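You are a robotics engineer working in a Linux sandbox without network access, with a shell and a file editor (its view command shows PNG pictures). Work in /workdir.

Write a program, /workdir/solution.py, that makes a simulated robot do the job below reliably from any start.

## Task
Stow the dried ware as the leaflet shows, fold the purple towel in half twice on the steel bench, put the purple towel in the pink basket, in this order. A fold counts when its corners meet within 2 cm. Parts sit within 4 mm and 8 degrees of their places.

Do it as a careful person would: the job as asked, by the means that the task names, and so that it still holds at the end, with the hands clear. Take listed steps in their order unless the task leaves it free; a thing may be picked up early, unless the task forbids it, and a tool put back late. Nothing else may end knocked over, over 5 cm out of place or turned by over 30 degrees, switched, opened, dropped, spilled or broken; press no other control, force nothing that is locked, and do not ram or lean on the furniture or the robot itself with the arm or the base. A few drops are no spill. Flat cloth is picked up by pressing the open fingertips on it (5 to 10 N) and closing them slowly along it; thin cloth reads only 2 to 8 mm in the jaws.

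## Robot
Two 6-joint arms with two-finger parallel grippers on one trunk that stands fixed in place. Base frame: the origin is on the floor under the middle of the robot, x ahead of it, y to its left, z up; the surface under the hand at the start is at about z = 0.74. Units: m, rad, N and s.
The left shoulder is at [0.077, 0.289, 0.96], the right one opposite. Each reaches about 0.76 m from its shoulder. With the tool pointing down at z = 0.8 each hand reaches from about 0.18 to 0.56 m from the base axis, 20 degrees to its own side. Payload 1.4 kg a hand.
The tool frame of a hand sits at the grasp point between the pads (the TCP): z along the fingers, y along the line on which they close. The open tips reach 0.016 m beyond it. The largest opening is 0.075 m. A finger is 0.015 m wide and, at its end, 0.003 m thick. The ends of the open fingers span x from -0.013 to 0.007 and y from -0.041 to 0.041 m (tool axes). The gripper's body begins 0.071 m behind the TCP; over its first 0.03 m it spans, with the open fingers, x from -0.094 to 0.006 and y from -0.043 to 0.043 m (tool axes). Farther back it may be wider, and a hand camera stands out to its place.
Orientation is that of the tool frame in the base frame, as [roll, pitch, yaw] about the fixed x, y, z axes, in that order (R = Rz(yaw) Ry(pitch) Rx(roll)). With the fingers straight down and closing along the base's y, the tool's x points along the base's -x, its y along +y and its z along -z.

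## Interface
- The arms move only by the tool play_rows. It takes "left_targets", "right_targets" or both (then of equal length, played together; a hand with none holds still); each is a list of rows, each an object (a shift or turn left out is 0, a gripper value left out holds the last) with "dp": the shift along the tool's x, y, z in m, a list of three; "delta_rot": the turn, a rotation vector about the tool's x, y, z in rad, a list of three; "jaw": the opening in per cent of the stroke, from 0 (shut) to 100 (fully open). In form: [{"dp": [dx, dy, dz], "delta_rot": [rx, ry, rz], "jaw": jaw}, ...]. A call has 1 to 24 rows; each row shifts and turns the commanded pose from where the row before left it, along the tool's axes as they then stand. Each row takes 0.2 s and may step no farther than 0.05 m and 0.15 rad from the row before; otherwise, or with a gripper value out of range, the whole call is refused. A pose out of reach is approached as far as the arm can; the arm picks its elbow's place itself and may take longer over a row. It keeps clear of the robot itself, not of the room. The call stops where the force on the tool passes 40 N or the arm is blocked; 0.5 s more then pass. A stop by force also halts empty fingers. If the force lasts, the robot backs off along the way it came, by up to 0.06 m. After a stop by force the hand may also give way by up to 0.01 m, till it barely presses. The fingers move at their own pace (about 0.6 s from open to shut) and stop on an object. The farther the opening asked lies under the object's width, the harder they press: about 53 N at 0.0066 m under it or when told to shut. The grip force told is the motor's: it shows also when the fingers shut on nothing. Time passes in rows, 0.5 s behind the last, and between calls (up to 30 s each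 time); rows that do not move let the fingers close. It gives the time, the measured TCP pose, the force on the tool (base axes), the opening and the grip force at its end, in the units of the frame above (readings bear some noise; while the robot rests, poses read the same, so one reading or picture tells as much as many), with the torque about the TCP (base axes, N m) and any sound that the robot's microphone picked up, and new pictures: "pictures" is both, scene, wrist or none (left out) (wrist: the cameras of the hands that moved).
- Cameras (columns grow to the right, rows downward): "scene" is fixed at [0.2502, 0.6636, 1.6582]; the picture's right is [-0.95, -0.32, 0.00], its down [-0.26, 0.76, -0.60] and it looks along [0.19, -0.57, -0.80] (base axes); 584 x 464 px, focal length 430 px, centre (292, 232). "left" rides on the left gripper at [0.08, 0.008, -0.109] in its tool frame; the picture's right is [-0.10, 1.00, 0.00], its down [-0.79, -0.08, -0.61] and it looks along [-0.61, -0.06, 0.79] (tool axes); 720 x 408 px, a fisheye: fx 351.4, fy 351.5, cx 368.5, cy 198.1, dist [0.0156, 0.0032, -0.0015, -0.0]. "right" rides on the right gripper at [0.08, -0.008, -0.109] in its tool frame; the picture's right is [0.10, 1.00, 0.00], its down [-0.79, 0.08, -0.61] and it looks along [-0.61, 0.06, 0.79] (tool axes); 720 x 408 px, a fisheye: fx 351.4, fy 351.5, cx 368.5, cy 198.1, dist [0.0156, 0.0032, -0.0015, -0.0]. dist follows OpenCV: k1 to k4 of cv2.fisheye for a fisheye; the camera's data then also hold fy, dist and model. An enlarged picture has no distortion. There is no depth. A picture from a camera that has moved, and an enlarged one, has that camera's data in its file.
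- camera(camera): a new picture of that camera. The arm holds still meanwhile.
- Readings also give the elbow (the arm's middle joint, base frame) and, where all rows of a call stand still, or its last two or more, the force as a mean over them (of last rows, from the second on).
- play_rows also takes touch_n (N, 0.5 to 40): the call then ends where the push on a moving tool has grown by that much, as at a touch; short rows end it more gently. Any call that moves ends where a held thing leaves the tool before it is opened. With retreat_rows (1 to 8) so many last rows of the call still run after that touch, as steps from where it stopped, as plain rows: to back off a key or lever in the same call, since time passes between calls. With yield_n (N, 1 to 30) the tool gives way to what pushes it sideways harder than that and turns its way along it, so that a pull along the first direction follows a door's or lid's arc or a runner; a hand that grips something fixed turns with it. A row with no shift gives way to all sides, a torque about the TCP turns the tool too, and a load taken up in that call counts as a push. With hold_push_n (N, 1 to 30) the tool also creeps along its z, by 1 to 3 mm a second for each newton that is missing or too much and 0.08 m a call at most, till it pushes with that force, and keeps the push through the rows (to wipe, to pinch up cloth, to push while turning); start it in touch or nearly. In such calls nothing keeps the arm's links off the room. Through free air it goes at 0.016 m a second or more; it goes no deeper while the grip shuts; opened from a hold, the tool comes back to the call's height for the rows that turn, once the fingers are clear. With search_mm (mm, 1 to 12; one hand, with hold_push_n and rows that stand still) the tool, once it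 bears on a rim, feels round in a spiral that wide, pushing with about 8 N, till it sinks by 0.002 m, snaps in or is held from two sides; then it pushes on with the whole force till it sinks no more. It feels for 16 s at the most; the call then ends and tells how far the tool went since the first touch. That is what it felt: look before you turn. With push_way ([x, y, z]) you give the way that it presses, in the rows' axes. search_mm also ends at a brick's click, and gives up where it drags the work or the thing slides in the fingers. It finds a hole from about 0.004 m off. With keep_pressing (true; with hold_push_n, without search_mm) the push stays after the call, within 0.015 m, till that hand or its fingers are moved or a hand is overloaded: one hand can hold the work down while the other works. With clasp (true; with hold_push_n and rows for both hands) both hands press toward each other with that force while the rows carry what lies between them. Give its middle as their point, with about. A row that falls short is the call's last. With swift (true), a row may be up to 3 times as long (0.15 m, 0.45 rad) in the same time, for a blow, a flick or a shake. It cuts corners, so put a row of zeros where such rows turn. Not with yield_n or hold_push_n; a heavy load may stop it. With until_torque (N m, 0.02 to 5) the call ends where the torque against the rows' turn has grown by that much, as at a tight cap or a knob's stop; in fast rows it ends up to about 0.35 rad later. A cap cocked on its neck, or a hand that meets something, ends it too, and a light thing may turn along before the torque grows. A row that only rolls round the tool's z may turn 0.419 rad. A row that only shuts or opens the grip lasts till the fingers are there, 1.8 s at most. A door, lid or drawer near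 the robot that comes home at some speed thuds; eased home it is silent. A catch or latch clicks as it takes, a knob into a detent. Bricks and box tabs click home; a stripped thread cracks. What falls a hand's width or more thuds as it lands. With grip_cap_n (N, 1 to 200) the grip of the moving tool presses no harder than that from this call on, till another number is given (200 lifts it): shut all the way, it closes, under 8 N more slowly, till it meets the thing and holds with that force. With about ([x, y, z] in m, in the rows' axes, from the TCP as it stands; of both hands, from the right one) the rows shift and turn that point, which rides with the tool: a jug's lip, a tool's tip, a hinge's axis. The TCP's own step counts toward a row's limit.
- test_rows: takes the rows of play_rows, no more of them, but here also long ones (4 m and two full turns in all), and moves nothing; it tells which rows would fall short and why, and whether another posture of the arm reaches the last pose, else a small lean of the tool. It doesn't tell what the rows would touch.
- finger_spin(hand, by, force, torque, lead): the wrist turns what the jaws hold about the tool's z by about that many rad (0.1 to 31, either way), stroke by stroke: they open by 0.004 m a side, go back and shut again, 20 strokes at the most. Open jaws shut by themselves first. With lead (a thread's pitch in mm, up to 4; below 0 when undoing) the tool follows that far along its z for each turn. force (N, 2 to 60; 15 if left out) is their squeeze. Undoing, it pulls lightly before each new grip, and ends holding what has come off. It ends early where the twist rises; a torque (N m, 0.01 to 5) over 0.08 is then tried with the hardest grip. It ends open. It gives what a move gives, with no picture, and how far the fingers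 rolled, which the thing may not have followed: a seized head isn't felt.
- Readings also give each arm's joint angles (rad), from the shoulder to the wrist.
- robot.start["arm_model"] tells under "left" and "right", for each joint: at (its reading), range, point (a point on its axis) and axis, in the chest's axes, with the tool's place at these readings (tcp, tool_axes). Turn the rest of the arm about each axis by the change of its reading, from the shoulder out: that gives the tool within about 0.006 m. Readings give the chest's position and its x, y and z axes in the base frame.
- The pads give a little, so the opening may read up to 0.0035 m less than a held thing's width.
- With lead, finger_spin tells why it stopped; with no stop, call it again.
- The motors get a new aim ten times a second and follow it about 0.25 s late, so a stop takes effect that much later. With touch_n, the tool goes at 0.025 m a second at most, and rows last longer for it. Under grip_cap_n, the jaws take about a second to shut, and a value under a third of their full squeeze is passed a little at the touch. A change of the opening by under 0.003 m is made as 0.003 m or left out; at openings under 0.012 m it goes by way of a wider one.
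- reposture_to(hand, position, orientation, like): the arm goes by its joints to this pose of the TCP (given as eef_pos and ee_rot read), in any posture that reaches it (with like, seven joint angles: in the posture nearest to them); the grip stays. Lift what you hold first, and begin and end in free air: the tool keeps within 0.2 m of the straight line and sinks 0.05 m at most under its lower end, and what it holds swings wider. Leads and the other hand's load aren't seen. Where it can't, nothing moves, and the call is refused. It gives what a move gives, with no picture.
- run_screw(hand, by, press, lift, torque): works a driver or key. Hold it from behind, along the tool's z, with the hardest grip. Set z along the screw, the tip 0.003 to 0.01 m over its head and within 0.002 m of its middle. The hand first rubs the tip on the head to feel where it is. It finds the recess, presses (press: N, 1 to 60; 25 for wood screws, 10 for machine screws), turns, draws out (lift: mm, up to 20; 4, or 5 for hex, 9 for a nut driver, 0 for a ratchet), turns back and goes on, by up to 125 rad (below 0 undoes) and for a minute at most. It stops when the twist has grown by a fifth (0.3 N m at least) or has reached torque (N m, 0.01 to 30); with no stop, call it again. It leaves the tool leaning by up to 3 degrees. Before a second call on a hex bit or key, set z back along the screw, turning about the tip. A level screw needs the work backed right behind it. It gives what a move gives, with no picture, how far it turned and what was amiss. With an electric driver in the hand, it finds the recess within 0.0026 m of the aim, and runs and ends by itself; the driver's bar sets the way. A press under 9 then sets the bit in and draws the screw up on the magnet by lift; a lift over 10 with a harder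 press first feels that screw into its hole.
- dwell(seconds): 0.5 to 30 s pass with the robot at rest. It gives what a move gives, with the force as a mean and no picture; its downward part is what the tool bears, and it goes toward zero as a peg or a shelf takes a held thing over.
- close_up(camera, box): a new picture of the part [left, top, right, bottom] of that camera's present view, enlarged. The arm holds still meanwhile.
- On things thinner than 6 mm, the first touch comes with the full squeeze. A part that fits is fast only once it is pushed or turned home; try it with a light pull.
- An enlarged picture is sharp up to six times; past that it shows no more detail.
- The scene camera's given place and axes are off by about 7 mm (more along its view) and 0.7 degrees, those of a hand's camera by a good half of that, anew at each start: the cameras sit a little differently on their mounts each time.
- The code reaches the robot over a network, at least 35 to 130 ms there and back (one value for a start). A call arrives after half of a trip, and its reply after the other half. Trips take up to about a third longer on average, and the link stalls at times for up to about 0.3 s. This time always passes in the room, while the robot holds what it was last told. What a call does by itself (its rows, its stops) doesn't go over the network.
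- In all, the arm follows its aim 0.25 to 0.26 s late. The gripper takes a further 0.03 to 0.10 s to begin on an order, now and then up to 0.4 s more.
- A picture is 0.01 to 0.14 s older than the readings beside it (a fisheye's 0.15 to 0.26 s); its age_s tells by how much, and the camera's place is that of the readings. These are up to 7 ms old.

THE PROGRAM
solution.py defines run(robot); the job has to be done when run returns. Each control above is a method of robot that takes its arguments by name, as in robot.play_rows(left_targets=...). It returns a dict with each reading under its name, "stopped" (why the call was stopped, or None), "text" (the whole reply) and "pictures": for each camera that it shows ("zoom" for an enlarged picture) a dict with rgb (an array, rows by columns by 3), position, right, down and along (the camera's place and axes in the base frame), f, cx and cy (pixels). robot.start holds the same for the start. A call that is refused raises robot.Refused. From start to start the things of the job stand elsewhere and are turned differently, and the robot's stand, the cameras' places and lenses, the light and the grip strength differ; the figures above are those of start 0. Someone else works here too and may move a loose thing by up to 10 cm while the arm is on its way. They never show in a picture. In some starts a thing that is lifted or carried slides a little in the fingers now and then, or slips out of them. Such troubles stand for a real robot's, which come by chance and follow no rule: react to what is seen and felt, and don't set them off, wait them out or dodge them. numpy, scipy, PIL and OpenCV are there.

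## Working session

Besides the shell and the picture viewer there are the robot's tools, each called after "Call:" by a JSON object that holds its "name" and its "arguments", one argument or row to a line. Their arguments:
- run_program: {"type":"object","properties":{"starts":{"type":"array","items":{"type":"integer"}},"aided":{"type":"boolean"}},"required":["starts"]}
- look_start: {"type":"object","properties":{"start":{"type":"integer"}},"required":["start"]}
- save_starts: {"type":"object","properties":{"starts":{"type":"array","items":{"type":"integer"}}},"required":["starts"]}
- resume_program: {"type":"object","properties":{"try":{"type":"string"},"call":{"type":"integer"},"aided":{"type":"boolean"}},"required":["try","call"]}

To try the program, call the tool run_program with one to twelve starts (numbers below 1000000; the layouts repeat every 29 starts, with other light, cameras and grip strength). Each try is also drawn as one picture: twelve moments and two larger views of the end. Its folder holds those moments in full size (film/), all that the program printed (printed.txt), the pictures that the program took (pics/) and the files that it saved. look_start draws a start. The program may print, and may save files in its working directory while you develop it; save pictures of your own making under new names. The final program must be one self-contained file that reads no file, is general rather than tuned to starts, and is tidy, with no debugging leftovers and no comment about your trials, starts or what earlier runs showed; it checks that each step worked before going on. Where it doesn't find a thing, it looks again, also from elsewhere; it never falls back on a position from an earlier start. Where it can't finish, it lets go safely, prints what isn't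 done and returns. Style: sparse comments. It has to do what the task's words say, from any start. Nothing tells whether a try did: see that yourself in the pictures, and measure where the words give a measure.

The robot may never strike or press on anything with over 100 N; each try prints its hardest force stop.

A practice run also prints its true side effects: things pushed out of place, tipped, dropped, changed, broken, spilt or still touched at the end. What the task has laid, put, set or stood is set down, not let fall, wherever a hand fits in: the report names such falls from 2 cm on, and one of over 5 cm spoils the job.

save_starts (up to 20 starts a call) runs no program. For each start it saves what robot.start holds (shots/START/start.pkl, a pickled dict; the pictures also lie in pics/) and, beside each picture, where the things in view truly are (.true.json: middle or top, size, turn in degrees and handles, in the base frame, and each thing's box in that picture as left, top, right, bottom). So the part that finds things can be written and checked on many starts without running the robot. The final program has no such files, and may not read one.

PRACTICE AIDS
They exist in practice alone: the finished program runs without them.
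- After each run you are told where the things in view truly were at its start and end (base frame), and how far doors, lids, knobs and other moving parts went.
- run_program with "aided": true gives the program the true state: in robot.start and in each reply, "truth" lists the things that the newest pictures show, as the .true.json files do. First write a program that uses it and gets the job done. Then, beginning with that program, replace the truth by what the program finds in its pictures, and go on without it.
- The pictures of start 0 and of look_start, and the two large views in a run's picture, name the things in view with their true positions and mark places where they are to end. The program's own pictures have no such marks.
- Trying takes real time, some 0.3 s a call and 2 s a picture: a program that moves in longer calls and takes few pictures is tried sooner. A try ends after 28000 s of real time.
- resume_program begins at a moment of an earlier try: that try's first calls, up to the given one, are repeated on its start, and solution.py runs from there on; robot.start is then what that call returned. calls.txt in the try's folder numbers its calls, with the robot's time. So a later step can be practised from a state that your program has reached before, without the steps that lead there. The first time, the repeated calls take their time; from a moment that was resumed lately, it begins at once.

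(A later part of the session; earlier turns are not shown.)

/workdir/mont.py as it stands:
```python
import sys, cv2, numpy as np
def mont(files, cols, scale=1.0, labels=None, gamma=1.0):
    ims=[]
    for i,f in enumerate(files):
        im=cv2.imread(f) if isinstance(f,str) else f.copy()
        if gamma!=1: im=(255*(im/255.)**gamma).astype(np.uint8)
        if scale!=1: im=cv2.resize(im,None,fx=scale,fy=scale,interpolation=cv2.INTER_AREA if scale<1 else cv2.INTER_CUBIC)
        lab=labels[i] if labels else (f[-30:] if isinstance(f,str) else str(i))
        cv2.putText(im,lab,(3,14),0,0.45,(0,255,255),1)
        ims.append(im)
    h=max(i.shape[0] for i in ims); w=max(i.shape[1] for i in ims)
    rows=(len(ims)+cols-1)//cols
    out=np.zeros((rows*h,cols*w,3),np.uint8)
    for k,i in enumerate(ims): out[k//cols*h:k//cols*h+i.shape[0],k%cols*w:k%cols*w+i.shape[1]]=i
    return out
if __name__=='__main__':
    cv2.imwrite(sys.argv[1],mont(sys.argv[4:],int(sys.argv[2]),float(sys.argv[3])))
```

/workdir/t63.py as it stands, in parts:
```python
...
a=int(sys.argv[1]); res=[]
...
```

Call:
{"name": "run_program", "arguments": {
  "starts": [201,202,203,204,205,206,207,208,209,210,211,212]
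}}

```text
start 201: the program ran to its end; ended at 1000 s after 598 calls; force stops 0; side effects: none; picture: runs/091_start201/film.png
truly, at the start (base frame, m): ware stand middle [0.645, -0.131, 0.881], turned -90.0 degrees; large nesting basin middle [0.472, -0.582, 0.773], turned -90.0 degrees; small nesting basin middle [0.315, -0.445, 0.77], turned -90.0 degrees; blue-rimmed rice bowl middle [0.4, 0.26, 0.771], turned -90.0 degrees; blue-rimmed rice bowl middle [0.289, 0.361, 0.771], turned -90.0 degrees; blue-rimmed rice bowl middle [0.289, 0.159, 0.771], turned -90.0 degrees; blue-rimmed rice bowl middle [0.511, 0.361, 0.771], turned -90.0 degrees; blue-rimmed rice bowl middle [0.511, 0.159, 0.771], turned -90.0 degrees; blue-rimmed rice bowl middle [0.29, -0.618, 0.771], turned -90.0 degrees; short ladle middle [0.639, -0.522, 0.753], turned -92.0 degrees; short ladle middle [0.694, -0.565, 0.753], turned 88.0 degrees; short ladle middle [0.751, -0.526, 0.753], turned -92.0 degrees; purple towel middle [0.362, -0.138, 0.755], its own corners [[0.415, -0.178, 0.741], [0.387, -0.082, 0.741], [0.278, -0.046, 0.742], [0.32, -0.294, 0.745]], 45% lying open; steel bench top [0.62, -0.33, 0.74], turned -90.0 degrees; ware basket top [0.683, 0.217, 0.744], turned -85.0 degrees; blue draining tray middle [0.4, 0.26, 0.745], turned -90.0 degrees
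truly, at the end (base frame, m): ware stand middle [0.645, -0.131, 0.881], turned -90.0 degrees; large nesting basin middle [0.644, -0.006, 0.777], turned 0.0 degrees; small nesting basin middle [0.644, -0.007, 0.778], turned 24.0 degrees; blue-rimmed rice bowl middle [0.646, -0.005, 0.792], turned -115.0 degrees; blue-rimmed rice bowl middle [0.646, -0.005, 0.821], turned 135.0 degrees; blue-rimmed rice bowl middle [0.646, -0.005, 0.811], turned 44.0 degrees; blue-rimmed rice bowl middle [0.646, -0.005, 0.801], turned -160.0 degrees; blue-rimmed rice bowl middle [0.646, -0.005, 0.782], turned -115.0 degrees; blue-rimmed rice bowl middle [0.648, -0.007, 0.832], turned 68.0 degrees; short ladle middle [0.685, -0.143, 0.895], turned 0.0 degrees; short ladle middle [0.685, -0.223, 0.895], turned -1.0 degrees; short ladle middle [0.686, -0.303, 0.895], turned 4.0 degrees; purple towel middle [0.701, 0.224, 0.757], its own corners [[0.624, 0.263, 0.747], [0.623, 0.258, 0.752], [0.628, 0.266, 0.753], [0.628, 0.266, 0.745]], 23% lying open; steel bench top [0.62, -0.33, 0.74], turned -90.0 degrees; ware basket top [0.683, 0.217, 0.744], turned -85.0 degrees; blue draining tray middle [0.4, 0.26, 0.745], turned -90.0 degrees
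Done: the ware is stowed, and the towel lies folded in the basket.

start 202: the program ran to its end; ended at 986 s after 617 calls; force stops 0; side effects: none; picture: runs/091_start202/film.png
truly, at the start (base frame, m): ware stand middle [0.645, -0.08, 0.881], turned -90.0 degrees; large nesting basin middle [0.472, -0.532, 0.773], turned -90.0 degrees; small nesting basin middle [0.315, -0.395, 0.77], turned -90.0 degrees; blue-rimmed rice bowl middle [0.4, 0.31, 0.771], turned -90.0 degrees; blue-rimmed rice bowl middle [0.289, 0.411, 0.771], turned -90.0 degrees; blue-rimmed rice bowl middle [0.289, 0.209, 0.771], turned -90.0 degrees; blue-rimmed rice bowl middle [0.511, 0.411, 0.771], turned -90.0 degrees; blue-rimmed rice bowl middle [0.511, 0.209, 0.771], turned -90.0 degrees; blue-rimmed rice bowl middle [0.29, -0.568, 0.771], turned -90.0 degrees; short ladle middle [0.635, -0.469, 0.753], turned -89.0 degrees; short ladle middle [0.691, -0.509, 0.753], turned 91.0 degrees; short ladle middle [0.747, -0.468, 0.753], turned -89.0 degrees; purple towel middle [0.362, -0.087, 0.755], its own corners [[0.415, -0.127, 0.741], [0.387, -0.031, 0.741], [0.278, 0.004, 0.742], [0.32, -0.244, 0.745]], 45% lying open; steel bench top [0.62, -0.28, 0.74], turned -90.0 degrees; ware basket top [0.671, 0.284, 0.744], turned -90.0 degrees; blue draining tray middle [0.4, -0.47, 0.745], turned -90.0 degrees
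truly, at the end (base frame, m): ware stand middle [0.645, -0.08, 0.881], turned -90.0 degrees; large nesting basin middle [0.645, 0.044, 0.777], turned 23.0 degrees; small nesting basin middle [0.644, 0.044, 0.778], turned 23.0 degrees; blue-rimmed rice bowl middle [0.646, 0.043, 0.792], turned -115.0 degrees; blue-rimmed rice bowl middle [0.646, 0.043, 0.821], turned 157.0 degrees; blue-rimmed rice bowl middle [0.646, 0.043, 0.812], turned 22.0 degrees; blue-rimmed rice bowl middle [0.646, 0.043, 0.801], turned -161.0 degrees; blue-rimmed rice bowl middle [0.646, 0.043, 0.782], turned -25.0 degrees; blue-rimmed rice bowl middle [0.646, 0.043, 0.831], turned 67.0 degrees; short ladle middle [0.685, -0.092, 0.895], turned 2.0 degrees; short ladle middle [0.686, -0.173, 0.895], turned -1.0 degrees; short ladle middle [0.683, -0.254, 0.895], turned 3.0 degrees; purple towel middle [0.681, 0.287, 0.753], its own corners [[0.612, 0.343, 0.748], [0.614, 0.343, 0.75], [0.617, 0.344, 0.753], [0.622, 0.341, 0.745]], 26% lying open; steel bench top [0.62, -0.28, 0.74], turned -90.0 degrees; ware basket top [0.671, 0.284, 0.744], turned -90.0 degrees; blue draining tray middle [0.4, 0.302, 0.745], turned -89.0 degrees
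Done: the ware is stowed, and the towel lies folded in the basket.

start 203: the program ran to its end; ended at 916 s after 566 calls; force stops 0; side effects: none; picture: runs/091_start203/film.png
truly, at the start (base frame, m): ware stand middle [0.595, -0.131, 0.881], turned -90.0 degrees; large nesting basin middle [0.422, -0.582, 0.773], turned -90.0 degrees; small nesting basin middle [0.265, -0.445, 0.77], turned -90.0 degrees; blue-rimmed rice bowl middle [0.35, 0.26, 0.771], turned -90.0 degrees; blue-rimmed rice bowl middle [0.239, 0.361, 0.771], turned -90.0 degrees; blue-rimmed rice bowl middle [0.239, 0.159, 0.771], turned -90.0 degrees; blue-rimmed rice bowl middle [0.461, 0.361, 0.771], turned -90.0 degrees; blue-rimmed rice bowl middle [0.461, 0.159, 0.771], turned -90.0 degrees; blue-rimmed rice bowl middle [0.24, -0.618, 0.771], turned -90.0 degrees; short ladle middle [0.579, -0.52, 0.753], turned -90.0 degrees; short ladle middle [0.635, -0.56, 0.753], turned 90.0 degrees; short ladle middle [0.691, -0.52, 0.753], turned -90.0 degrees; purple towel middle [0.312, -0.138, 0.755], its own corners [[0.365, -0.178, 0.741], [0.337, -0.082, 0.741], [0.228, -0.046, 0.742], [0.27, -0.294, 0.745]], 45% lying open; steel bench top [0.57, -0.33, 0.74], turned -90.0 degrees; ware basket top [0.621, 0.234, 0.744], turned -90.0 degrees; blue draining tray middle [0.35, -0.52, 0.745], turned -90.0 degrees
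truly, at the end (base frame, m): ware stand middle [0.595, -0.13, 0.881], turned -90.0 degrees; large nesting basin middle [0.596, -0.005, 0.777], turned 22.0 degrees; small nesting basin middle [0.594, -0.007, 0.778], turned 45.0 degrees; blue-rimmed rice bowl middle [0.595, -0.006, 0.792], turned 160.0 degrees; blue-rimmed rice bowl middle [0.595, -0.006, 0.821], turned 114.0 degrees; blue-rimmed rice bowl middle [0.595, -0.006, 0.811], turned 25.0 degrees; blue-rimmed rice bowl middle [0.595, -0.006, 0.802], turned -155.0 degrees; blue-rimmed rice bowl middle [0.595, -0.006, 0.783], turned -44.0 degrees; blue-rimmed rice bowl middle [0.595, -0.006, 0.83], turned 91.0 degrees; short ladle middle [0.634, -0.143, 0.895], turned 1.0 degrees; short ladle middle [0.635, -0.223, 0.895], turned 2.0 degrees; short ladle middle [0.634, -0.303, 0.895], turned 2.0 degrees; purple towel middle [0.629, 0.241, 0.755], its own corners [[0.557, 0.288, 0.748], [0.562, 0.291, 0.751], [0.567, 0.295, 0.754], [0.565, 0.286, 0.745]], 25% lying open; steel bench top [0.57, -0.33, 0.74], turned -90.0 degrees; ware basket top [0.621, 0.234, 0.744], turned -90.0 degrees; blue draining tray middle [0.351, 0.257, 0.745], turned -90.0 degrees
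Done: the ware is stowed, and the towel lies folded in the basket.

start 204: the program ran to its end; ended at 889 s after 568 calls; force stops 0; side effects: none; picture: runs/091_start204/film.png
truly, at the start (base frame, m): ware stand middle [0.645, -0.08, 0.881], turned -90.0 degrees; large nesting basin middle [0.472, -0.532, 0.773], turned -90.0 degrees; small nesting basin middle [0.315, -0.395, 0.77], turned -90.0 degrees; blue-rimmed rice bowl middle [0.4, 0.31, 0.771], turned -90.0 degrees; blue-rimmed rice bowl middle [0.289, 0.411, 0.771], turned -90.0 degrees; blue-rimmed rice bowl middle [0.289, 0.209, 0.771], turned -90.0 degrees; blue-rimmed rice bowl middle [0.511, 0.411, 0.771], turned -90.0 degrees; blue-rimmed rice bowl middle [0.511, 0.209, 0.771], turned -90.0 degrees; blue-rimmed rice bowl middle [0.29, -0.568, 0.771], turned -90.0 degrees; short ladle middle [0.629, -0.469, 0.753], turned -90.0 degrees; short ladle middle [0.685, -0.51, 0.753], turned 90.0 degrees; short ladle middle [0.741, -0.469, 0.753], turned -90.0 degrees; purple towel middle [0.362, -0.087, 0.755], its own corners [[0.415, -0.127, 0.741], [0.387, -0.031, 0.741], [0.278, 0.004, 0.742], [0.32, -0.244, 0.745]], 45% lying open; steel bench top [0.62, -0.28, 0.74], turned -90.0 degrees; ware basket top [0.685, 0.273, 0.744], turned -93.0 degrees; blue draining tray middle [0.4, -0.47, 0.745], turned -90.0 degrees
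truly, at the end (base frame, m): ware stand middle [0.645, -0.08, 0.881], turned -90.0 degrees; large nesting basin middle [0.644, 0.044, 0.777], turned 22.0 degrees; small nesting basin middle [0.645, 0.044, 0.778], turned 45.0 degrees; blue-rimmed rice bowl middle [0.645, 0.044, 0.792], turned 158.0 degrees; blue-rimmed rice bowl middle [0.646, 0.044, 0.82], turned 135.0 degrees; blue-rimmed rice bowl middle [0.645, 0.044, 0.811], turned 46.0 degrees; blue-rimmed rice bowl middle [0.645, 0.044, 0.801], turned -157.0 degrees; blue-rimmed rice bowl middle [0.645, 0.044, 0.782], turned -22.0 degrees; blue-rimmed rice bowl middle [0.646, 0.044, 0.83], turned 68.0 degrees; short ladle middle [0.687, -0.093, 0.895], turned -2.0 degrees; short ladle middle [0.686, -0.173, 0.895], turned 0.0 degrees; short ladle middle [0.685, -0.252, 0.895], turned 2.0 degrees; purple towel middle [0.697, 0.279, 0.756], its own corners [[0.629, 0.336, 0.748], [0.628, 0.329, 0.75], [0.639, 0.339, 0.754], [0.631, 0.336, 0.745]], 24% lying open; steel bench top [0.62, -0.28, 0.74], turned -90.0 degrees; ware basket top [0.68, 0.273, 0.744], turned -93.0 degrees; blue draining tray middle [0.4, 0.307, 0.745], turned -90.0 degrees
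Done: the ware is stowed, and the towel lies folded in the basket.

start 205: the program ran to its end; ended at 908 s after 558 calls; force stops 0; side effects: none; picture: runs/091_start205/film.png
truly, at the start (base frame, m): ware stand middle [0.595, -0.08, 0.881], turned -90.0 degrees; large nesting basin middle [0.422, -0.532, 0.773], turned -90.0 degrees; small nesting basin middle [0.265, -0.395, 0.77], turned -90.0 degrees; blue-rimmed rice bowl middle [0.35, 0.31, 0.771], turned -90.0 degrees; blue-rimmed rice bowl middle [0.239, 0.411, 0.771], turned -90.0 degrees; blue-rimmed rice bowl middle [0.239, 0.209, 0.771], turned -90.0 degrees; blue-rimmed rice bowl middle [0.461, 0.411, 0.771], turned -90.0 degrees; blue-rimmed rice bowl middle [0.461, 0.209, 0.771], turned -90.0 degrees; blue-rimmed rice bowl middle [0.24, -0.568, 0.771], turned -90.0 degrees; short ladle middle [0.593, -0.46, 0.753], turned -91.0 degrees; short ladle middle [0.649, -0.502, 0.753], turned 89.0 degrees; short ladle middle [0.705, -0.462, 0.753], turned -91.0 degrees; purple towel middle [0.312, -0.087, 0.755], its own corners [[0.365, -0.127, 0.741], [0.337, -0.032, 0.741], [0.228, 0.004, 0.742], [0.27, -0.244, 0.745]], 45% lying open; steel bench top [0.57, -0.28, 0.74], turned -90.0 degrees; ware basket top [0.621, 0.284, 0.744], turned -90.0 degrees; blue draining tray middle [0.35, -0.47, 0.745], turned -90.0 degrees
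truly, at the end (base frame, m): ware stand middle [0.595, -0.08, 0.881], turned -90.0 degrees; large nesting basin middle [0.595, 0.044, 0.777], turned 23.0 degrees; small nesting basin middle [0.594, 0.043, 0.778], turned 24.0 degrees; blue-rimmed rice bowl middle [0.594, 0.044, 0.792], turned -179.0 degrees; blue-rimmed rice bowl middle [0.594, 0.045, 0.82], turned 114.0 degrees; blue-rimmed rice bowl middle [0.594, 0.045, 0.811], turned 1.0 degrees; blue-rimmed rice bowl middle [0.594, 0.044, 0.801], turned -134.0 degrees; blue-rimmed rice bowl middle [0.594, 0.044, 0.782], turned -45.0 degrees; blue-rimmed rice bowl middle [0.594, 0.045, 0.83], turned 91.0 degrees; short ladle middle [0.634, -0.093, 0.895], turned 1.0 degrees; short ladle middle [0.635, -0.173, 0.895], turned 3.0 degrees; short ladle middle [0.636, -0.253, 0.895], turned 3.0 degrees; purple towel middle [0.635, 0.286, 0.756], its own corners [[0.564, 0.34, 0.748], [0.566, 0.339, 0.752], [0.566, 0.34, 0.757], [0.576, 0.342, 0.745]], 24% lying open; steel bench top [0.57, -0.28, 0.74], turned -90.0 degrees; ware basket top [0.621, 0.284, 0.744], turned -90.0 degrees; blue draining tray middle [0.351, 0.302, 0.745], turned -90.0 degrees
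Done: the ware is stowed, and the towel lies folded in the basket.

start 206: the program ran to its end; ended at 1006 s after 628 calls; force stops 0; side effects: none; picture: runs/091_start206/film.png
truly, at the start (base frame, m): ware stand middle [0.645, -0.081, 0.881], turned -90.0 degrees; large nesting basin middle [0.472, -0.532, 0.773], turned -90.0 degrees; small nesting basin middle [0.315, -0.395, 0.77], turned -90.0 degrees; blue-rimmed rice bowl middle [0.4, 0.31, 0.771], turned -90.0 degrees; blue-rimmed rice bowl middle [0.289, 0.411, 0.771], turned -90.0 degrees; blue-rimmed rice bowl middle [0.289, 0.209, 0.771], turned -90.0 degrees; blue-rimmed rice bowl middle [0.511, 0.411, 0.771], turned -90.0 degrees; blue-rimmed rice bowl middle [0.511, 0.209, 0.771], turned -90.0 degrees; blue-rimmed rice bowl middle [0.29, -0.568, 0.771], turned -90.0 degrees; short ladle middle [0.634, -0.463, 0.753], turned -91.0 degrees; short ladle middle [0.689, -0.505, 0.753], turned 89.0 degrees; short ladle middle [0.746, -0.465, 0.753], turned -91.0 degrees; purple towel middle [0.362, -0.088, 0.755], its own corners [[0.415, -0.128, 0.741], [0.387, -0.032, 0.741], [0.278, 0.004, 0.742], [0.32, -0.244, 0.745]], 45% lying open; steel bench top [0.62, -0.28, 0.74], turned -90.0 degrees; ware basket top [0.671, 0.284, 0.744], turned -90.0 degrees; blue draining tray middle [0.4, 0.31, 0.745], turned -90.0 degrees
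truly, at the end (base frame, m): ware stand middle [0.645, -0.081, 0.881], turned -90.0 degrees; large nesting basin middle [0.644, 0.045, 0.777], turned 24.0 degrees; small nesting basin middle [0.644, 0.043, 0.778], turned 24.0 degrees; blue-rimmed rice bowl middle [0.643, 0.046, 0.792], turned -109.0 degrees; blue-rimmed rice bowl middle [0.643, 0.046, 0.82], turned 162.0 degrees; blue-rimmed rice bowl middle [0.643, 0.046, 0.811], turned 139.0 degrees; blue-rimmed rice bowl middle [0.643, 0.046, 0.801], turned -154.0 degrees; blue-rimmed rice bowl middle [0.643, 0.046, 0.782], turned -109.0 degrees; blue-rimmed rice bowl middle [0.643, 0.046, 0.83], turned 72.0 degrees; short ladle middle [0.685, -0.093, 0.895], turned -1.0 degrees; short ladle middle [0.685, -0.173, 0.895], turned 3.0 degrees; short ladle middle [0.684, -0.253, 0.895], turned 1.0 degrees; purple towel middle [0.684, 0.29, 0.757], its own corners [[0.604, 0.336, 0.747], [0.619, 0.342, 0.75], [0.619, 0.343, 0.753], [0.618, 0.341, 0.745]], 23% lying open; steel bench top [0.62, -0.28, 0.74], turned -90.0 degrees; ware basket top [0.67, 0.285, 0.744], turned -89.0 degrees; blue draining tray middle [0.4, 0.301, 0.745], turned -89.0 degrees
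Done: the ware is stowed, and the towel lies folded in the basket.

start 207: the program ran to its end; ended at 882 s after 555 calls; force stops 0; side effects: none; picture: runs/091_start207/film.png
truly, at the start (base frame, m): ware stand middle [0.595, -0.181, 0.881], turned -90.0 degrees; large nesting basin middle [0.422, -0.632, 0.773], turned -90.0 degrees; small nesting basin middle [0.265, -0.495, 0.77], turned -90.0 degrees; blue-rimmed rice bowl middle [0.35, 0.21, 0.771], turned -90.0 degrees; blue-rimmed rice bowl middle [0.239, 0.311, 0.771], turned -90.0 degrees; blue-rimmed rice bowl middle [0.239, 0.109, 0.771], turned -90.0 degrees; blue-rimmed rice bowl middle [0.461, 0.311, 0.771], turned -90.0 degrees; blue-rimmed rice bowl middle [0.461, 0.109, 0.771], turned -90.0 degrees; blue-rimmed rice bowl middle [0.24, -0.668, 0.771], turned -90.0 degrees; short ladle middle [0.579, -0.57, 0.753], turned -90.0 degrees; short ladle middle [0.635, -0.61, 0.753], turned 90.0 degrees; short ladle middle [0.691, -0.57, 0.753], turned -90.0 degrees; purple towel middle [0.312, -0.188, 0.755], its own corners [[0.365, -0.228, 0.741], [0.337, -0.132, 0.741], [0.228, -0.096, 0.742], [0.27, -0.344, 0.745]], 45% lying open; steel bench top [0.57, -0.38, 0.74], turned -90.0 degrees; ware basket top [0.642, 0.174, 0.744], turned -92.0 degrees; blue draining tray middle [0.35, -0.57, 0.745], turned -90.0 degrees
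truly, at the end (base frame, m): ware stand middle [0.595, -0.18, 0.881], turned -90.0 degrees; large nesting basin middle [0.594, -0.055, 0.777], turned 2.0 degrees; small nesting basin middle [0.595, -0.056, 0.778], turned 24.0 degrees; blue-rimmed rice bowl middle [0.595, -0.057, 0.792], turned 157.0 degrees; blue-rimmed rice bowl middle [0.595, -0.057, 0.821], turned 112.0 degrees; blue-rimmed rice bowl middle [0.595, -0.057, 0.811], turned 44.0 degrees; blue-rimmed rice bowl middle [0.595, -0.057, 0.802], turned -158.0 degrees; blue-rimmed rice bowl middle [0.595, -0.056, 0.783], turned -22.0 degrees; blue-rimmed rice bowl middle [0.595, -0.057, 0.83], turned 44.0 degrees; short ladle middle [0.635, -0.193, 0.895], turned 4.0 degrees; short ladle middle [0.634, -0.273, 0.895], turned 1.0 degrees; short ladle middle [0.635, -0.353, 0.895], turned 2.0 degrees; purple towel middle [0.653, 0.177, 0.753], its own corners [[0.581, 0.236, 0.748], [0.582, 0.232, 0.751], [0.586, 0.235, 0.756], [0.59, 0.235, 0.745]], 26% lying open; steel bench top [0.57, -0.38, 0.74], turned -90.0 degrees; ware basket top [0.639, 0.175, 0.744], turned -92.0 degrees; blue draining tray middle [0.35, 0.208, 0.745], turned -90.0 degrees
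Done: the ware is stowed, and the towel lies folded in the basket.

start 208: the program ran to its end; ended at 1010 s after 624 calls; force stops 0; side effects: none; picture: runs/091_start208/film.png
truly, at the start (base frame, m): ware stand middle [0.595, -0.181, 0.881], turned -90.0 degrees; large nesting basin middle [0.422, -0.632, 0.773], turned -90.0 degrees; small nesting basin middle [0.265, -0.495, 0.77], turned -90.0 degrees; blue-rimmed rice bowl middle [0.35, 0.21, 0.771], turned -90.0 degrees; blue-rimmed rice bowl middle [0.239, 0.311, 0.771], turned -90.0 degrees; blue-rimmed rice bowl middle [0.239, 0.109, 0.771], turned -90.0 degrees; blue-rimmed rice bowl middle [0.461, 0.311, 0.771], turned -90.0 degrees; blue-rimmed rice bowl middle [0.461, 0.109, 0.771], turned -90.0 degrees; blue-rimmed rice bowl middle [0.24, -0.668, 0.771], turned -90.0 degrees; short ladle middle [0.579, -0.57, 0.753], turned -90.0 degrees; short ladle middle [0.635, -0.61, 0.753], turned 90.0 degrees; short ladle middle [0.691, -0.57, 0.753], turned -90.0 degrees; purple towel middle [0.312, -0.188, 0.755], its own corners [[0.365, -0.228, 0.741], [0.337, -0.132, 0.741], [0.228, -0.096, 0.742], [0.27, -0.344, 0.745]], 45% lying open; steel bench top [0.57, -0.38, 0.74], turned -90.0 degrees; ware basket top [0.624, 0.164, 0.744], turned -90.0 degrees; blue draining tray middle [0.35, -0.57, 0.745], turned -90.0 degrees
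truly, at the end (base frame, m): ware stand middle [0.595, -0.18, 0.881], turned -90.0 degrees; large nesting basin middle [0.595, -0.056, 0.777], turned 2.0 degrees; small nesting basin middle [0.595, -0.057, 0.778], turned 24.0 degrees; blue-rimmed rice bowl middle [0.595, -0.055, 0.782], turned -1.0 degrees; blue-rimmed rice bowl middle [0.595, -0.055, 0.811], turned 90.0 degrees; blue-rimmed rice bowl middle [0.595, -0.055, 0.801], turned 22.0 degrees; blue-rimmed rice bowl middle [0.595, -0.055, 0.792], turned -158.0 degrees; blue-rimmed rice bowl middle [0.595, -0.055, 0.83], turned -112.0 degrees; blue-rimmed rice bowl middle [0.595, -0.055, 0.82], turned 67.0 degrees; short ladle middle [0.636, -0.193, 0.895], turned 5.0 degrees; short ladle middle [0.635, -0.273, 0.895], turned 1.0 degrees; short ladle middle [0.636, -0.353, 0.895], turned -1.0 degrees; purple towel middle [0.639, 0.165, 0.754], its own corners [[0.564, 0.218, 0.748], [0.568, 0.22, 0.752], [0.572, 0.222, 0.755], [0.571, 0.216, 0.745]], 24% lying open; steel bench top [0.57, -0.38, 0.74], turned -90.0 degrees; ware basket top [0.624, 0.164, 0.744], turned -90.0 degrees; blue draining tray middle [0.351, 0.207, 0.745], turned -90.0 degrees
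Done: the ware is stowed, and the towel lies folded in the basket.

start 209: the program ran to its end; ended at 931 s after 598 calls; force stops 0; side effects: none; picture: runs/091_start209/film.png
truly, at the start (base frame, m): ware stand middle [0.645, -0.03, 0.881], turned -90.0 degrees; large nesting basin middle [0.472, -0.482, 0.773], turned -90.0 degrees; small nesting basin middle [0.315, -0.345, 0.77], turned -90.0 degrees; blue-rimmed rice bowl middle [0.4, 0.36, 0.771], turned -90.0 degrees; blue-rimmed rice bowl middle [0.289, 0.461, 0.771], turned -90.0 degrees; blue-rimmed rice bowl middle [0.289, 0.259, 0.771], turned -90.0 degrees; blue-rimmed rice bowl middle [0.511, 0.461, 0.771], turned -90.0 degrees; blue-rimmed rice bowl middle [0.511, 0.259, 0.771], turned -90.0 degrees; blue-rimmed rice bowl middle [0.29, -0.518, 0.771], turned -90.0 degrees; short ladle middle [0.648, -0.424, 0.753], turned -86.0 degrees; short ladle middle [0.706, -0.461, 0.753], turned 94.0 degrees; short ladle middle [0.76, -0.417, 0.753], turned -86.0 degrees; purple towel middle [0.362, -0.037, 0.755], its own corners [[0.415, -0.077, 0.741], [0.387, 0.019, 0.741], [0.278, 0.054, 0.742], [0.32, -0.194, 0.745]], 45% lying open; steel bench top [0.62, -0.23, 0.74], turned -90.0 degrees; ware basket top [0.688, 0.322, 0.744], turned -91.0 degrees; blue draining tray middle [0.4, -0.42, 0.745], turned -90.0 degrees
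truly, at the end (base frame, m): ware stand middle [0.645, -0.03, 0.881], turned -90.0 degrees; large nesting basin middle [0.645, 0.094, 0.777], turned 24.0 degrees; small nesting basin middle [0.645, 0.095, 0.778], turned 45.0 degrees; blue-rimmed rice bowl middle [0.643, 0.094, 0.792], turned -176.0 degrees; blue-rimmed rice bowl middle [0.643, 0.094, 0.82], turned 162.0 degrees; blue-rimmed rice bowl middle [0.643, 0.094, 0.811], turned 49.0 degrees; blue-rimmed rice bowl middle [0.643, 0.094, 0.801], turned -130.0 degrees; blue-rimmed rice bowl middle [0.642, 0.094, 0.782], turned -41.0 degrees; blue-rimmed rice bowl middle [0.643, 0.094, 0.83], turned 72.0 degrees; short ladle middle [0.685, -0.042, 0.895], turned 4.0 degrees; short ladle middle [0.687, -0.122, 0.895], turned -1.0 degrees; short ladle middle [0.686, -0.202, 0.895], turned 3.0 degrees; purple towel middle [0.701, 0.321, 0.753], its own corners [[0.636, 0.378, 0.748], [0.631, 0.379, 0.751], [0.635, 0.381, 0.757], [0.641, 0.377, 0.745]], 26% lying open; steel bench top [0.62, -0.23, 0.74], turned -90.0 degrees; ware basket top [0.687, 0.322, 0.744], turned -91.0 degrees; blue draining tray middle [0.4, 0.35, 0.745], turned -89.0 degrees
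Done: the ware is stowed, and the towel lies folded in the basket.

start 210: the program ran to its end; ended at 1006 s after 614 calls; force stops 0; side effects: none; picture: runs/091_start210/film.png
truly, at the start (base frame, m): ware stand middle [0.595, -0.181, 0.881], turned -90.0 degrees; large nesting basin middle [0.422, -0.632, 0.773], turned -90.0 degrees; small nesting basin middle [0.265, -0.495, 0.77], turned -90.0 degrees; blue-rimmed rice bowl middle [0.35, 0.21, 0.771], turned -90.0 degrees; blue-rimmed rice bowl middle [0.239, 0.311, 0.771], turned -90.0 degrees; blue-rimmed rice bowl middle [0.239, 0.109, 0.771], turned -90.0 degrees; blue-rimmed rice bowl middle [0.461, 0.311, 0.771], turned -90.0 degrees; blue-rimmed rice bowl middle [0.461, 0.109, 0.771], turned -90.0 degrees; blue-rimmed rice bowl middle [0.24, -0.668, 0.771], turned -90.0 degrees; short ladle middle [0.579, -0.57, 0.753], turned -90.0 degrees; short ladle middle [0.635, -0.61, 0.753], turned 90.0 degrees; short ladle middle [0.691, -0.57, 0.753], turned -90.0 degrees; purple towel middle [0.312, -0.188, 0.755], its own corners [[0.365, -0.228, 0.741], [0.337, -0.132, 0.741], [0.228, -0.096, 0.742], [0.27, -0.344, 0.745]], 45% lying open; steel bench top [0.57, -0.38, 0.74], turned -90.0 degrees; ware basket top [0.621, 0.184, 0.744], turned -90.0 degrees; blue draining tray middle [0.35, -0.57, 0.745], turned -90.0 degrees
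truly, at the end (base frame, m): ware stand middle [0.595, -0.181, 0.881], turned -90.0 degrees; large nesting basin middle [0.727, 0.028, 0.79], turned -29.0 degrees; small nesting basin middle [0.589, -0.056, 0.774], turned -6.0 degrees; blue-rimmed rice bowl middle [0.595, -0.056, 0.788], turned 160.0 degrees; blue-rimmed rice bowl middle [0.595, -0.056, 0.816], turned 93.0 degrees; blue-rimmed rice bowl middle [0.595, -0.056, 0.807], turned 25.0 degrees; blue-rimmed rice bowl middle [0.595, -0.056, 0.797], turned -155.0 degrees; blue-rimmed rice bowl middle [0.595, -0.056, 0.778], turned -20.0 degrees; blue-rimmed rice bowl middle [0.595, -0.056, 0.826], turned 71.0 degrees; short ladle middle [0.635, -0.193, 0.895], turned 0.0 degrees; short ladle middle [0.635, -0.273, 0.895], turned -1.0 degrees; short ladle middle [0.637, -0.353, 0.895], turned 5.0 degrees; purple towel middle [0.635, 0.176, 0.755], its own corners [[0.559, 0.226, 0.747], [0.565, 0.227, 0.75], [0.566, 0.226, 0.754], [0.573, 0.228, 0.745]], 25% lying open; steel bench top [0.57, -0.38, 0.74], turned -90.0 degrees; ware basket top [0.621, 0.185, 0.744], turned -90.0 degrees; blue draining tray middle [0.351, 0.204, 0.745], turned -90.0 degrees
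Done: the ware is stowed, and the towel lies folded in the basket.

start 211: the program ran to its end; ended at 1008 s after 626 calls; force stops 0; side effects: none; picture: runs/091_start211/film.png
truly, at the start (base frame, m): ware stand middle [0.595, -0.081, 0.881], turned -90.0 degrees; large nesting basin middle [0.422, -0.532, 0.773], turned -90.0 degrees; small nesting basin middle [0.265, -0.395, 0.77], turned -90.0 degrees; blue-rimmed rice bowl middle [0.35, 0.31, 0.771], turned -90.0 degrees; blue-rimmed rice bowl middle [0.239, 0.411, 0.771], turned -90.0 degrees; blue-rimmed rice bowl middle [0.239, 0.209, 0.771], turned -90.0 degrees; blue-rimmed rice bowl middle [0.461, 0.411, 0.771], turned -90.0 degrees; blue-rimmed rice bowl middle [0.461, 0.209, 0.771], turned -90.0 degrees; blue-rimmed rice bowl middle [0.24, -0.568, 0.771], turned -90.0 degrees; short ladle middle [0.579, -0.47, 0.753], turned -90.0 degrees; short ladle middle [0.635, -0.51, 0.753], turned 90.0 degrees; short ladle middle [0.691, -0.47, 0.753], turned -90.0 degrees; purple towel middle [0.312, -0.088, 0.755], its own corners [[0.365, -0.128, 0.741], [0.337, -0.032, 0.741], [0.228, 0.004, 0.742], [0.27, -0.244, 0.745]], 45% lying open; steel bench top [0.57, -0.28, 0.74], turned -90.0 degrees; ware basket top [0.621, 0.284, 0.744], turned -90.0 degrees; blue draining tray middle [0.35, -0.47, 0.745], turned -90.0 degrees
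truly, at the end (base frame, m): ware stand middle [0.595, -0.081, 0.881], turned -90.0 degrees; large nesting basin middle [0.596, 0.044, 0.777], turned 21.0 degrees; small nesting basin middle [0.593, 0.042, 0.778], turned 24.0 degrees; blue-rimmed rice bowl middle [0.597, 0.045, 0.792], turned -179.0 degrees; blue-rimmed rice bowl middle [0.597, 0.045, 0.821], turned 136.0 degrees; blue-rimmed rice bowl middle [0.598, 0.045, 0.811], turned 46.0 degrees; blue-rimmed rice bowl middle [0.597, 0.045, 0.802], turned -134.0 degrees; blue-rimmed rice bowl middle [0.597, 0.045, 0.783], turned -44.0 degrees; blue-rimmed rice bowl middle [0.598, 0.045, 0.83], turned 91.0 degrees; short ladle middle [0.636, -0.093, 0.895], turned 3.0 degrees; short ladle middle [0.635, -0.172, 0.895], turned 3.0 degrees; short ladle middle [0.637, -0.253, 0.895], turned -1.0 degrees; purple towel middle [0.637, 0.288, 0.755], its own corners [[0.562, 0.337, 0.746], [0.566, 0.341, 0.751], [0.567, 0.342, 0.754], [0.578, 0.344, 0.745]], 24% lying open; steel bench top [0.57, -0.28, 0.74], turned -90.0 degrees; ware basket top [0.621, 0.284, 0.744], turned -90.0 degrees; blue draining tray middle [0.351, 0.302, 0.745], turned -90.0 degrees
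Done: the ware is stowed, and the towel lies folded in the basket.

start 212: the program ran to its end; ended at 935 s after 568 calls; force stops 0; side effects: none; picture: runs/091_start212/film.png
truly, at the start (base frame, m): ware stand middle [0.645, -0.13, 0.881], turned -90.0 degrees; large nesting basin middle [0.472, -0.582, 0.773], turned -90.0 degrees; small nesting basin middle [0.315, -0.445, 0.77], turned -90.0 degrees; blue-rimmed rice bowl middle [0.4, 0.26, 0.771], turned -90.0 degrees; blue-rimmed rice bowl middle [0.289, 0.361, 0.771], turned -90.0 degrees; blue-rimmed rice bowl middle [0.289, 0.159, 0.771], turned -90.0 degrees; blue-rimmed rice bowl middle [0.511, 0.361, 0.771], turned -90.0 degrees; blue-rimmed rice bowl middle [0.511, 0.159, 0.771], turned -90.0 degrees; blue-rimmed rice bowl middle [0.29, -0.618, 0.771], turned -90.0 degrees; short ladle middle [0.629, -0.519, 0.753], turned -90.0 degrees; short ladle middle [0.685, -0.56, 0.753], turned 90.0 degrees; short ladle middle [0.741, -0.519, 0.753], turned -90.0 degrees; purple towel middle [0.362, -0.137, 0.755], its own corners [[0.415, -0.177, 0.741], [0.387, -0.081, 0.741], [0.278, -0.046, 0.742], [0.32, -0.294, 0.745]], 45% lying open; steel bench top [0.62, -0.33, 0.74], turned -90.0 degrees; ware basket top [0.671, 0.234, 0.744], turned -90.0 degrees; blue draining tray middle [0.4, 0.26, 0.745], turned -90.0 degrees
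truly, at the end (base frame, m): ware stand middle [0.645, -0.13, 0.881], turned -90.0 degrees; large nesting basin middle [0.645, -0.006, 0.777], turned 0.0 degrees; small nesting basin middle [0.644, -0.008, 0.778], turned 23.0 degrees; blue-rimmed rice bowl middle [0.645, -0.006, 0.792], turned 157.0 degrees; blue-rimmed rice bowl middle [0.646, -0.005, 0.821], turned 135.0 degrees; blue-rimmed rice bowl middle [0.646, -0.005, 0.811], turned 45.0 degrees; blue-rimmed rice bowl middle [0.646, -0.006, 0.802], turned -158.0 degrees; blue-rimmed rice bowl middle [0.645, -0.006, 0.783], turned -23.0 degrees; blue-rimmed rice bowl middle [0.646, -0.005, 0.83], turned -23.0 degrees; short ladle middle [0.685, -0.142, 0.895], turned 5.0 degrees; short ladle middle [0.684, -0.223, 0.895], turned 2.0 degrees; short ladle middle [0.685, -0.302, 0.895], turned 3.0 degrees; purple towel middle [0.686, 0.24, 0.753], its own corners [[0.618, 0.3, 0.748], [0.612, 0.286, 0.751], [0.625, 0.296, 0.754], [0.625, 0.297, 0.745]], 27% lying open; steel bench top [0.62, -0.33, 0.74], turned -90.0 degrees; ware basket top [0.671, 0.234, 0.744], turned -90.0 degrees; blue draining tray middle [0.401, 0.253, 0.745], turned -90.0 degrees
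Done: the ware is stowed, and the towel lies folded in the basket.
```

View /workdir/runs/091_start210/film.png

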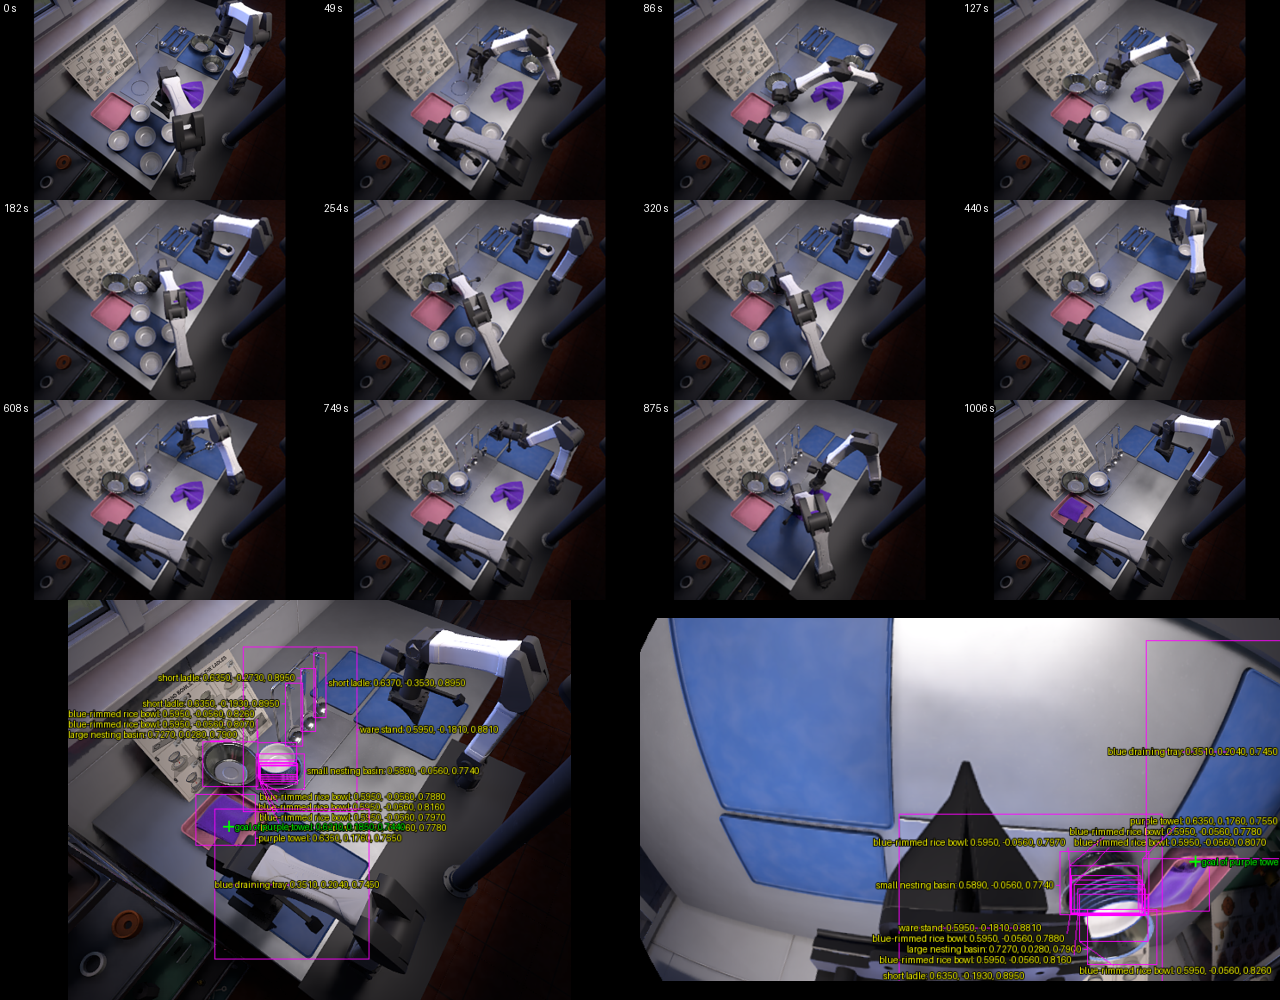

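```bash
cd /workdir; cat t92.py t93.py; python3 t92.py 091_start210 50 260 | cut -c1-170 | head -130
```

```text
import sys,glob,json,numpy as np
d='runs/'+sys.argv[1]; C=[l.split() for l in open(d+'/calls.txt')]; P=sorted(glob.glob(d+'/pics/*.json')); P=[p for p in P if not p.split('/')[-1].startswith('000') and 'true' not in p]
cams=[c for c in C if c[3]=='camera']; print(len(P),len(cams))
t=0; k=0; line=''
for c in C:
    if c[3]=='camera':
        j=json.load(open(P[k])); n=P[k].split('/')[-1][:5]; k+=1
        line+=' [%s %s %.0f %.0f %.0f]'%(c[0],n[-1],*(np.array(j['position'])*1e3))
        if float(sys.argv[2])<=float(c[1])<=float(sys.argv[3]): print(c[1],line)
        line=''
    else: line+=' %s%.1f'%({'play_rows':'','dwell':'D','reposture_to':'R'}[c[3]],float(c[1])-t)
    t=float(c[1])
from off import *
d='runs/'+sys.argv[1]; C=[l.split() for l in open(d+'/calls.txt')]; P=sorted(glob.glob(d+'/pics/*.json'),key=lambda p:int(p.split('/')[-1].split('_')[0])); P=[p for p in P if not p.split('/')[-1].startswith('000') and 'true' not in p]
cams=[c for c in C if c[3]=='camera']; ims=[]
for c,p in zip(cams,P):
    j=json.load(open(p))
    if float(sys.argv[2])<=float(c[1])<=float(sys.argv[3]) and eval(sys.argv[4] if len(sys.argv)>4 else '1'):
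        im=cv2.imread(p[:-5]+'.png')[::-1,::-1]; im=cv2.resize(np.ascontiguousarray((255*(im/255.)**.8).astype(np.uint8)),None,fx=.34,fy=.34,interpolation=cv2.INTER_AREA)
        cv2.putText(im,'%s %s'%(c[1],p.split('_')[-1][0]),(30,14),0,.45,(0,255,255),1); ims.append(im)
print(len(ims)); cv2.imwrite('v/a.png',mont(ims,6,1))
151 151
57.2  4.2 3.8 [27 r 481 -191 957]
65.5  5.1 3.1 [30 r 396 -439 922]
67.8  2.3 [32 r 394 -449 890]
74.3  1.3 1.4 1.1 1.0 1.6 [38 r 387 -465 887]
80.7  3.4 3.0 [41 r 401 -82 926]
86.0  1.7 1.6 0.9 1.0 [46 r 416 -77 892]
91.6  1.2 1.0 1.8 1.6 [51 r 388 -67 950]
98.8  7.1 [53 r 299 -316 919]
101.2  2.4 [55 r 292 -324 883]
107.7  1.3 1.4 1.2 1.0 1.6 [61 r 284 -341 878]
115.1  3.9 3.4 [64 r 417 -94 955]
127.0  5.0 1.0 1.4 1.4 3.0 [70 r 508 -180 976]
128.9  1.8 [72 r 508 -180 976]
133.4  4.5 [74 r 469 -243 895]
146.7  2.0 1.0 0.9 2.0 1.0 1.0 1.6 3.8 [83 r 510 -180 975]
157.0  5.7 4.5 [86 l 514 94 876]
172.0  1.8 1.0 0.9 2.2 1.0 1.0 1.6 5.4 [95 l 446 -52 975]
176.3  4.3 [97 l 365 -108 871]
187.9  1.9 0.9 1.6 1.0 1.0 1.5 3.6 [105 l 448 -50 974]
196.2  4.6 3.6 [108 r 389 -149 896]
209.4  2.0 1.0 1.0 1.6 1.0 0.9 1.6 4.0 [117 r 510 -179 972]
219.6  5.7 4.4 [120 l 365 -108 871]
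231.5  1.9 1.0 1.0 1.6 1.0 1.7 3.6 [128 l 447 -49 973]
236.2  4.6 [130 l 400 237 962]
238.7  2.5 [132 l 399 231 922]
245.0  1.1 1.4 1.2 1.0 1.6 [138 l 399 219 913]
250.1  5.0 [140 l 456 -65 978]
255.7  1.7 1.7 1.0 1.0 [145 l 469 -76 928]
```

```bash
cd /workdir && python3 - <<'E'
from off import *
import glob
P=sorted(glob.glob('runs/091_start210/pics/*.png'),key=lambda p:int(p.split('/')[-1].split('_')[0]))
C=[l.split() for l in open('runs/091_start210/calls.txt')]; cams=[c for c in C if c[3]=='camera']
P=[p for p in P if not p.split('/')[-1].startswith('000')]
ims=[]
for c,p in zip(cams,P):
    if 67<float(c[1])<130 and not 95<float(c[1])<110:
        im=cv2.imread(p)[::-1,::-1]; im=cv2.resize(np.ascontiguousarray((255*(im/255.)**.8).astype(np.uint8)),None,fx=.7,fy=.7,interpolation=cv2.INTER_AREA)
        cv2.putText(im,'%s %s'%(c[1],p.split('/')[-1]),(30,14),0,.45,(0,255,255),1); ims.append(im)
cv2.imwrite('v/a.png',mont(ims,3,1))
E
sed -n 36,54p runs/091_start210/calls.txt | cut -c1-200
```

```text
36 72.6 s play_rows
37 74.2 s play_rows
38 74.3 s camera
39 77.7 s play_rows
40 80.7 s play_rows
41 80.7 s camera
42 82.4 s play_rows
43 84.0 s play_rows
44 84.9 s play_rows
45 85.9 s play_rows
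46 86.0 s camera
47 87.2 s play_rows
48 88.2 s play_rows
49 90.0 s play_rows
50 91.6 s play_rows
51 91.6 s camera
52 98.7 s play_rows
53 98.8 s camera
54 101.2 s play_rows
```

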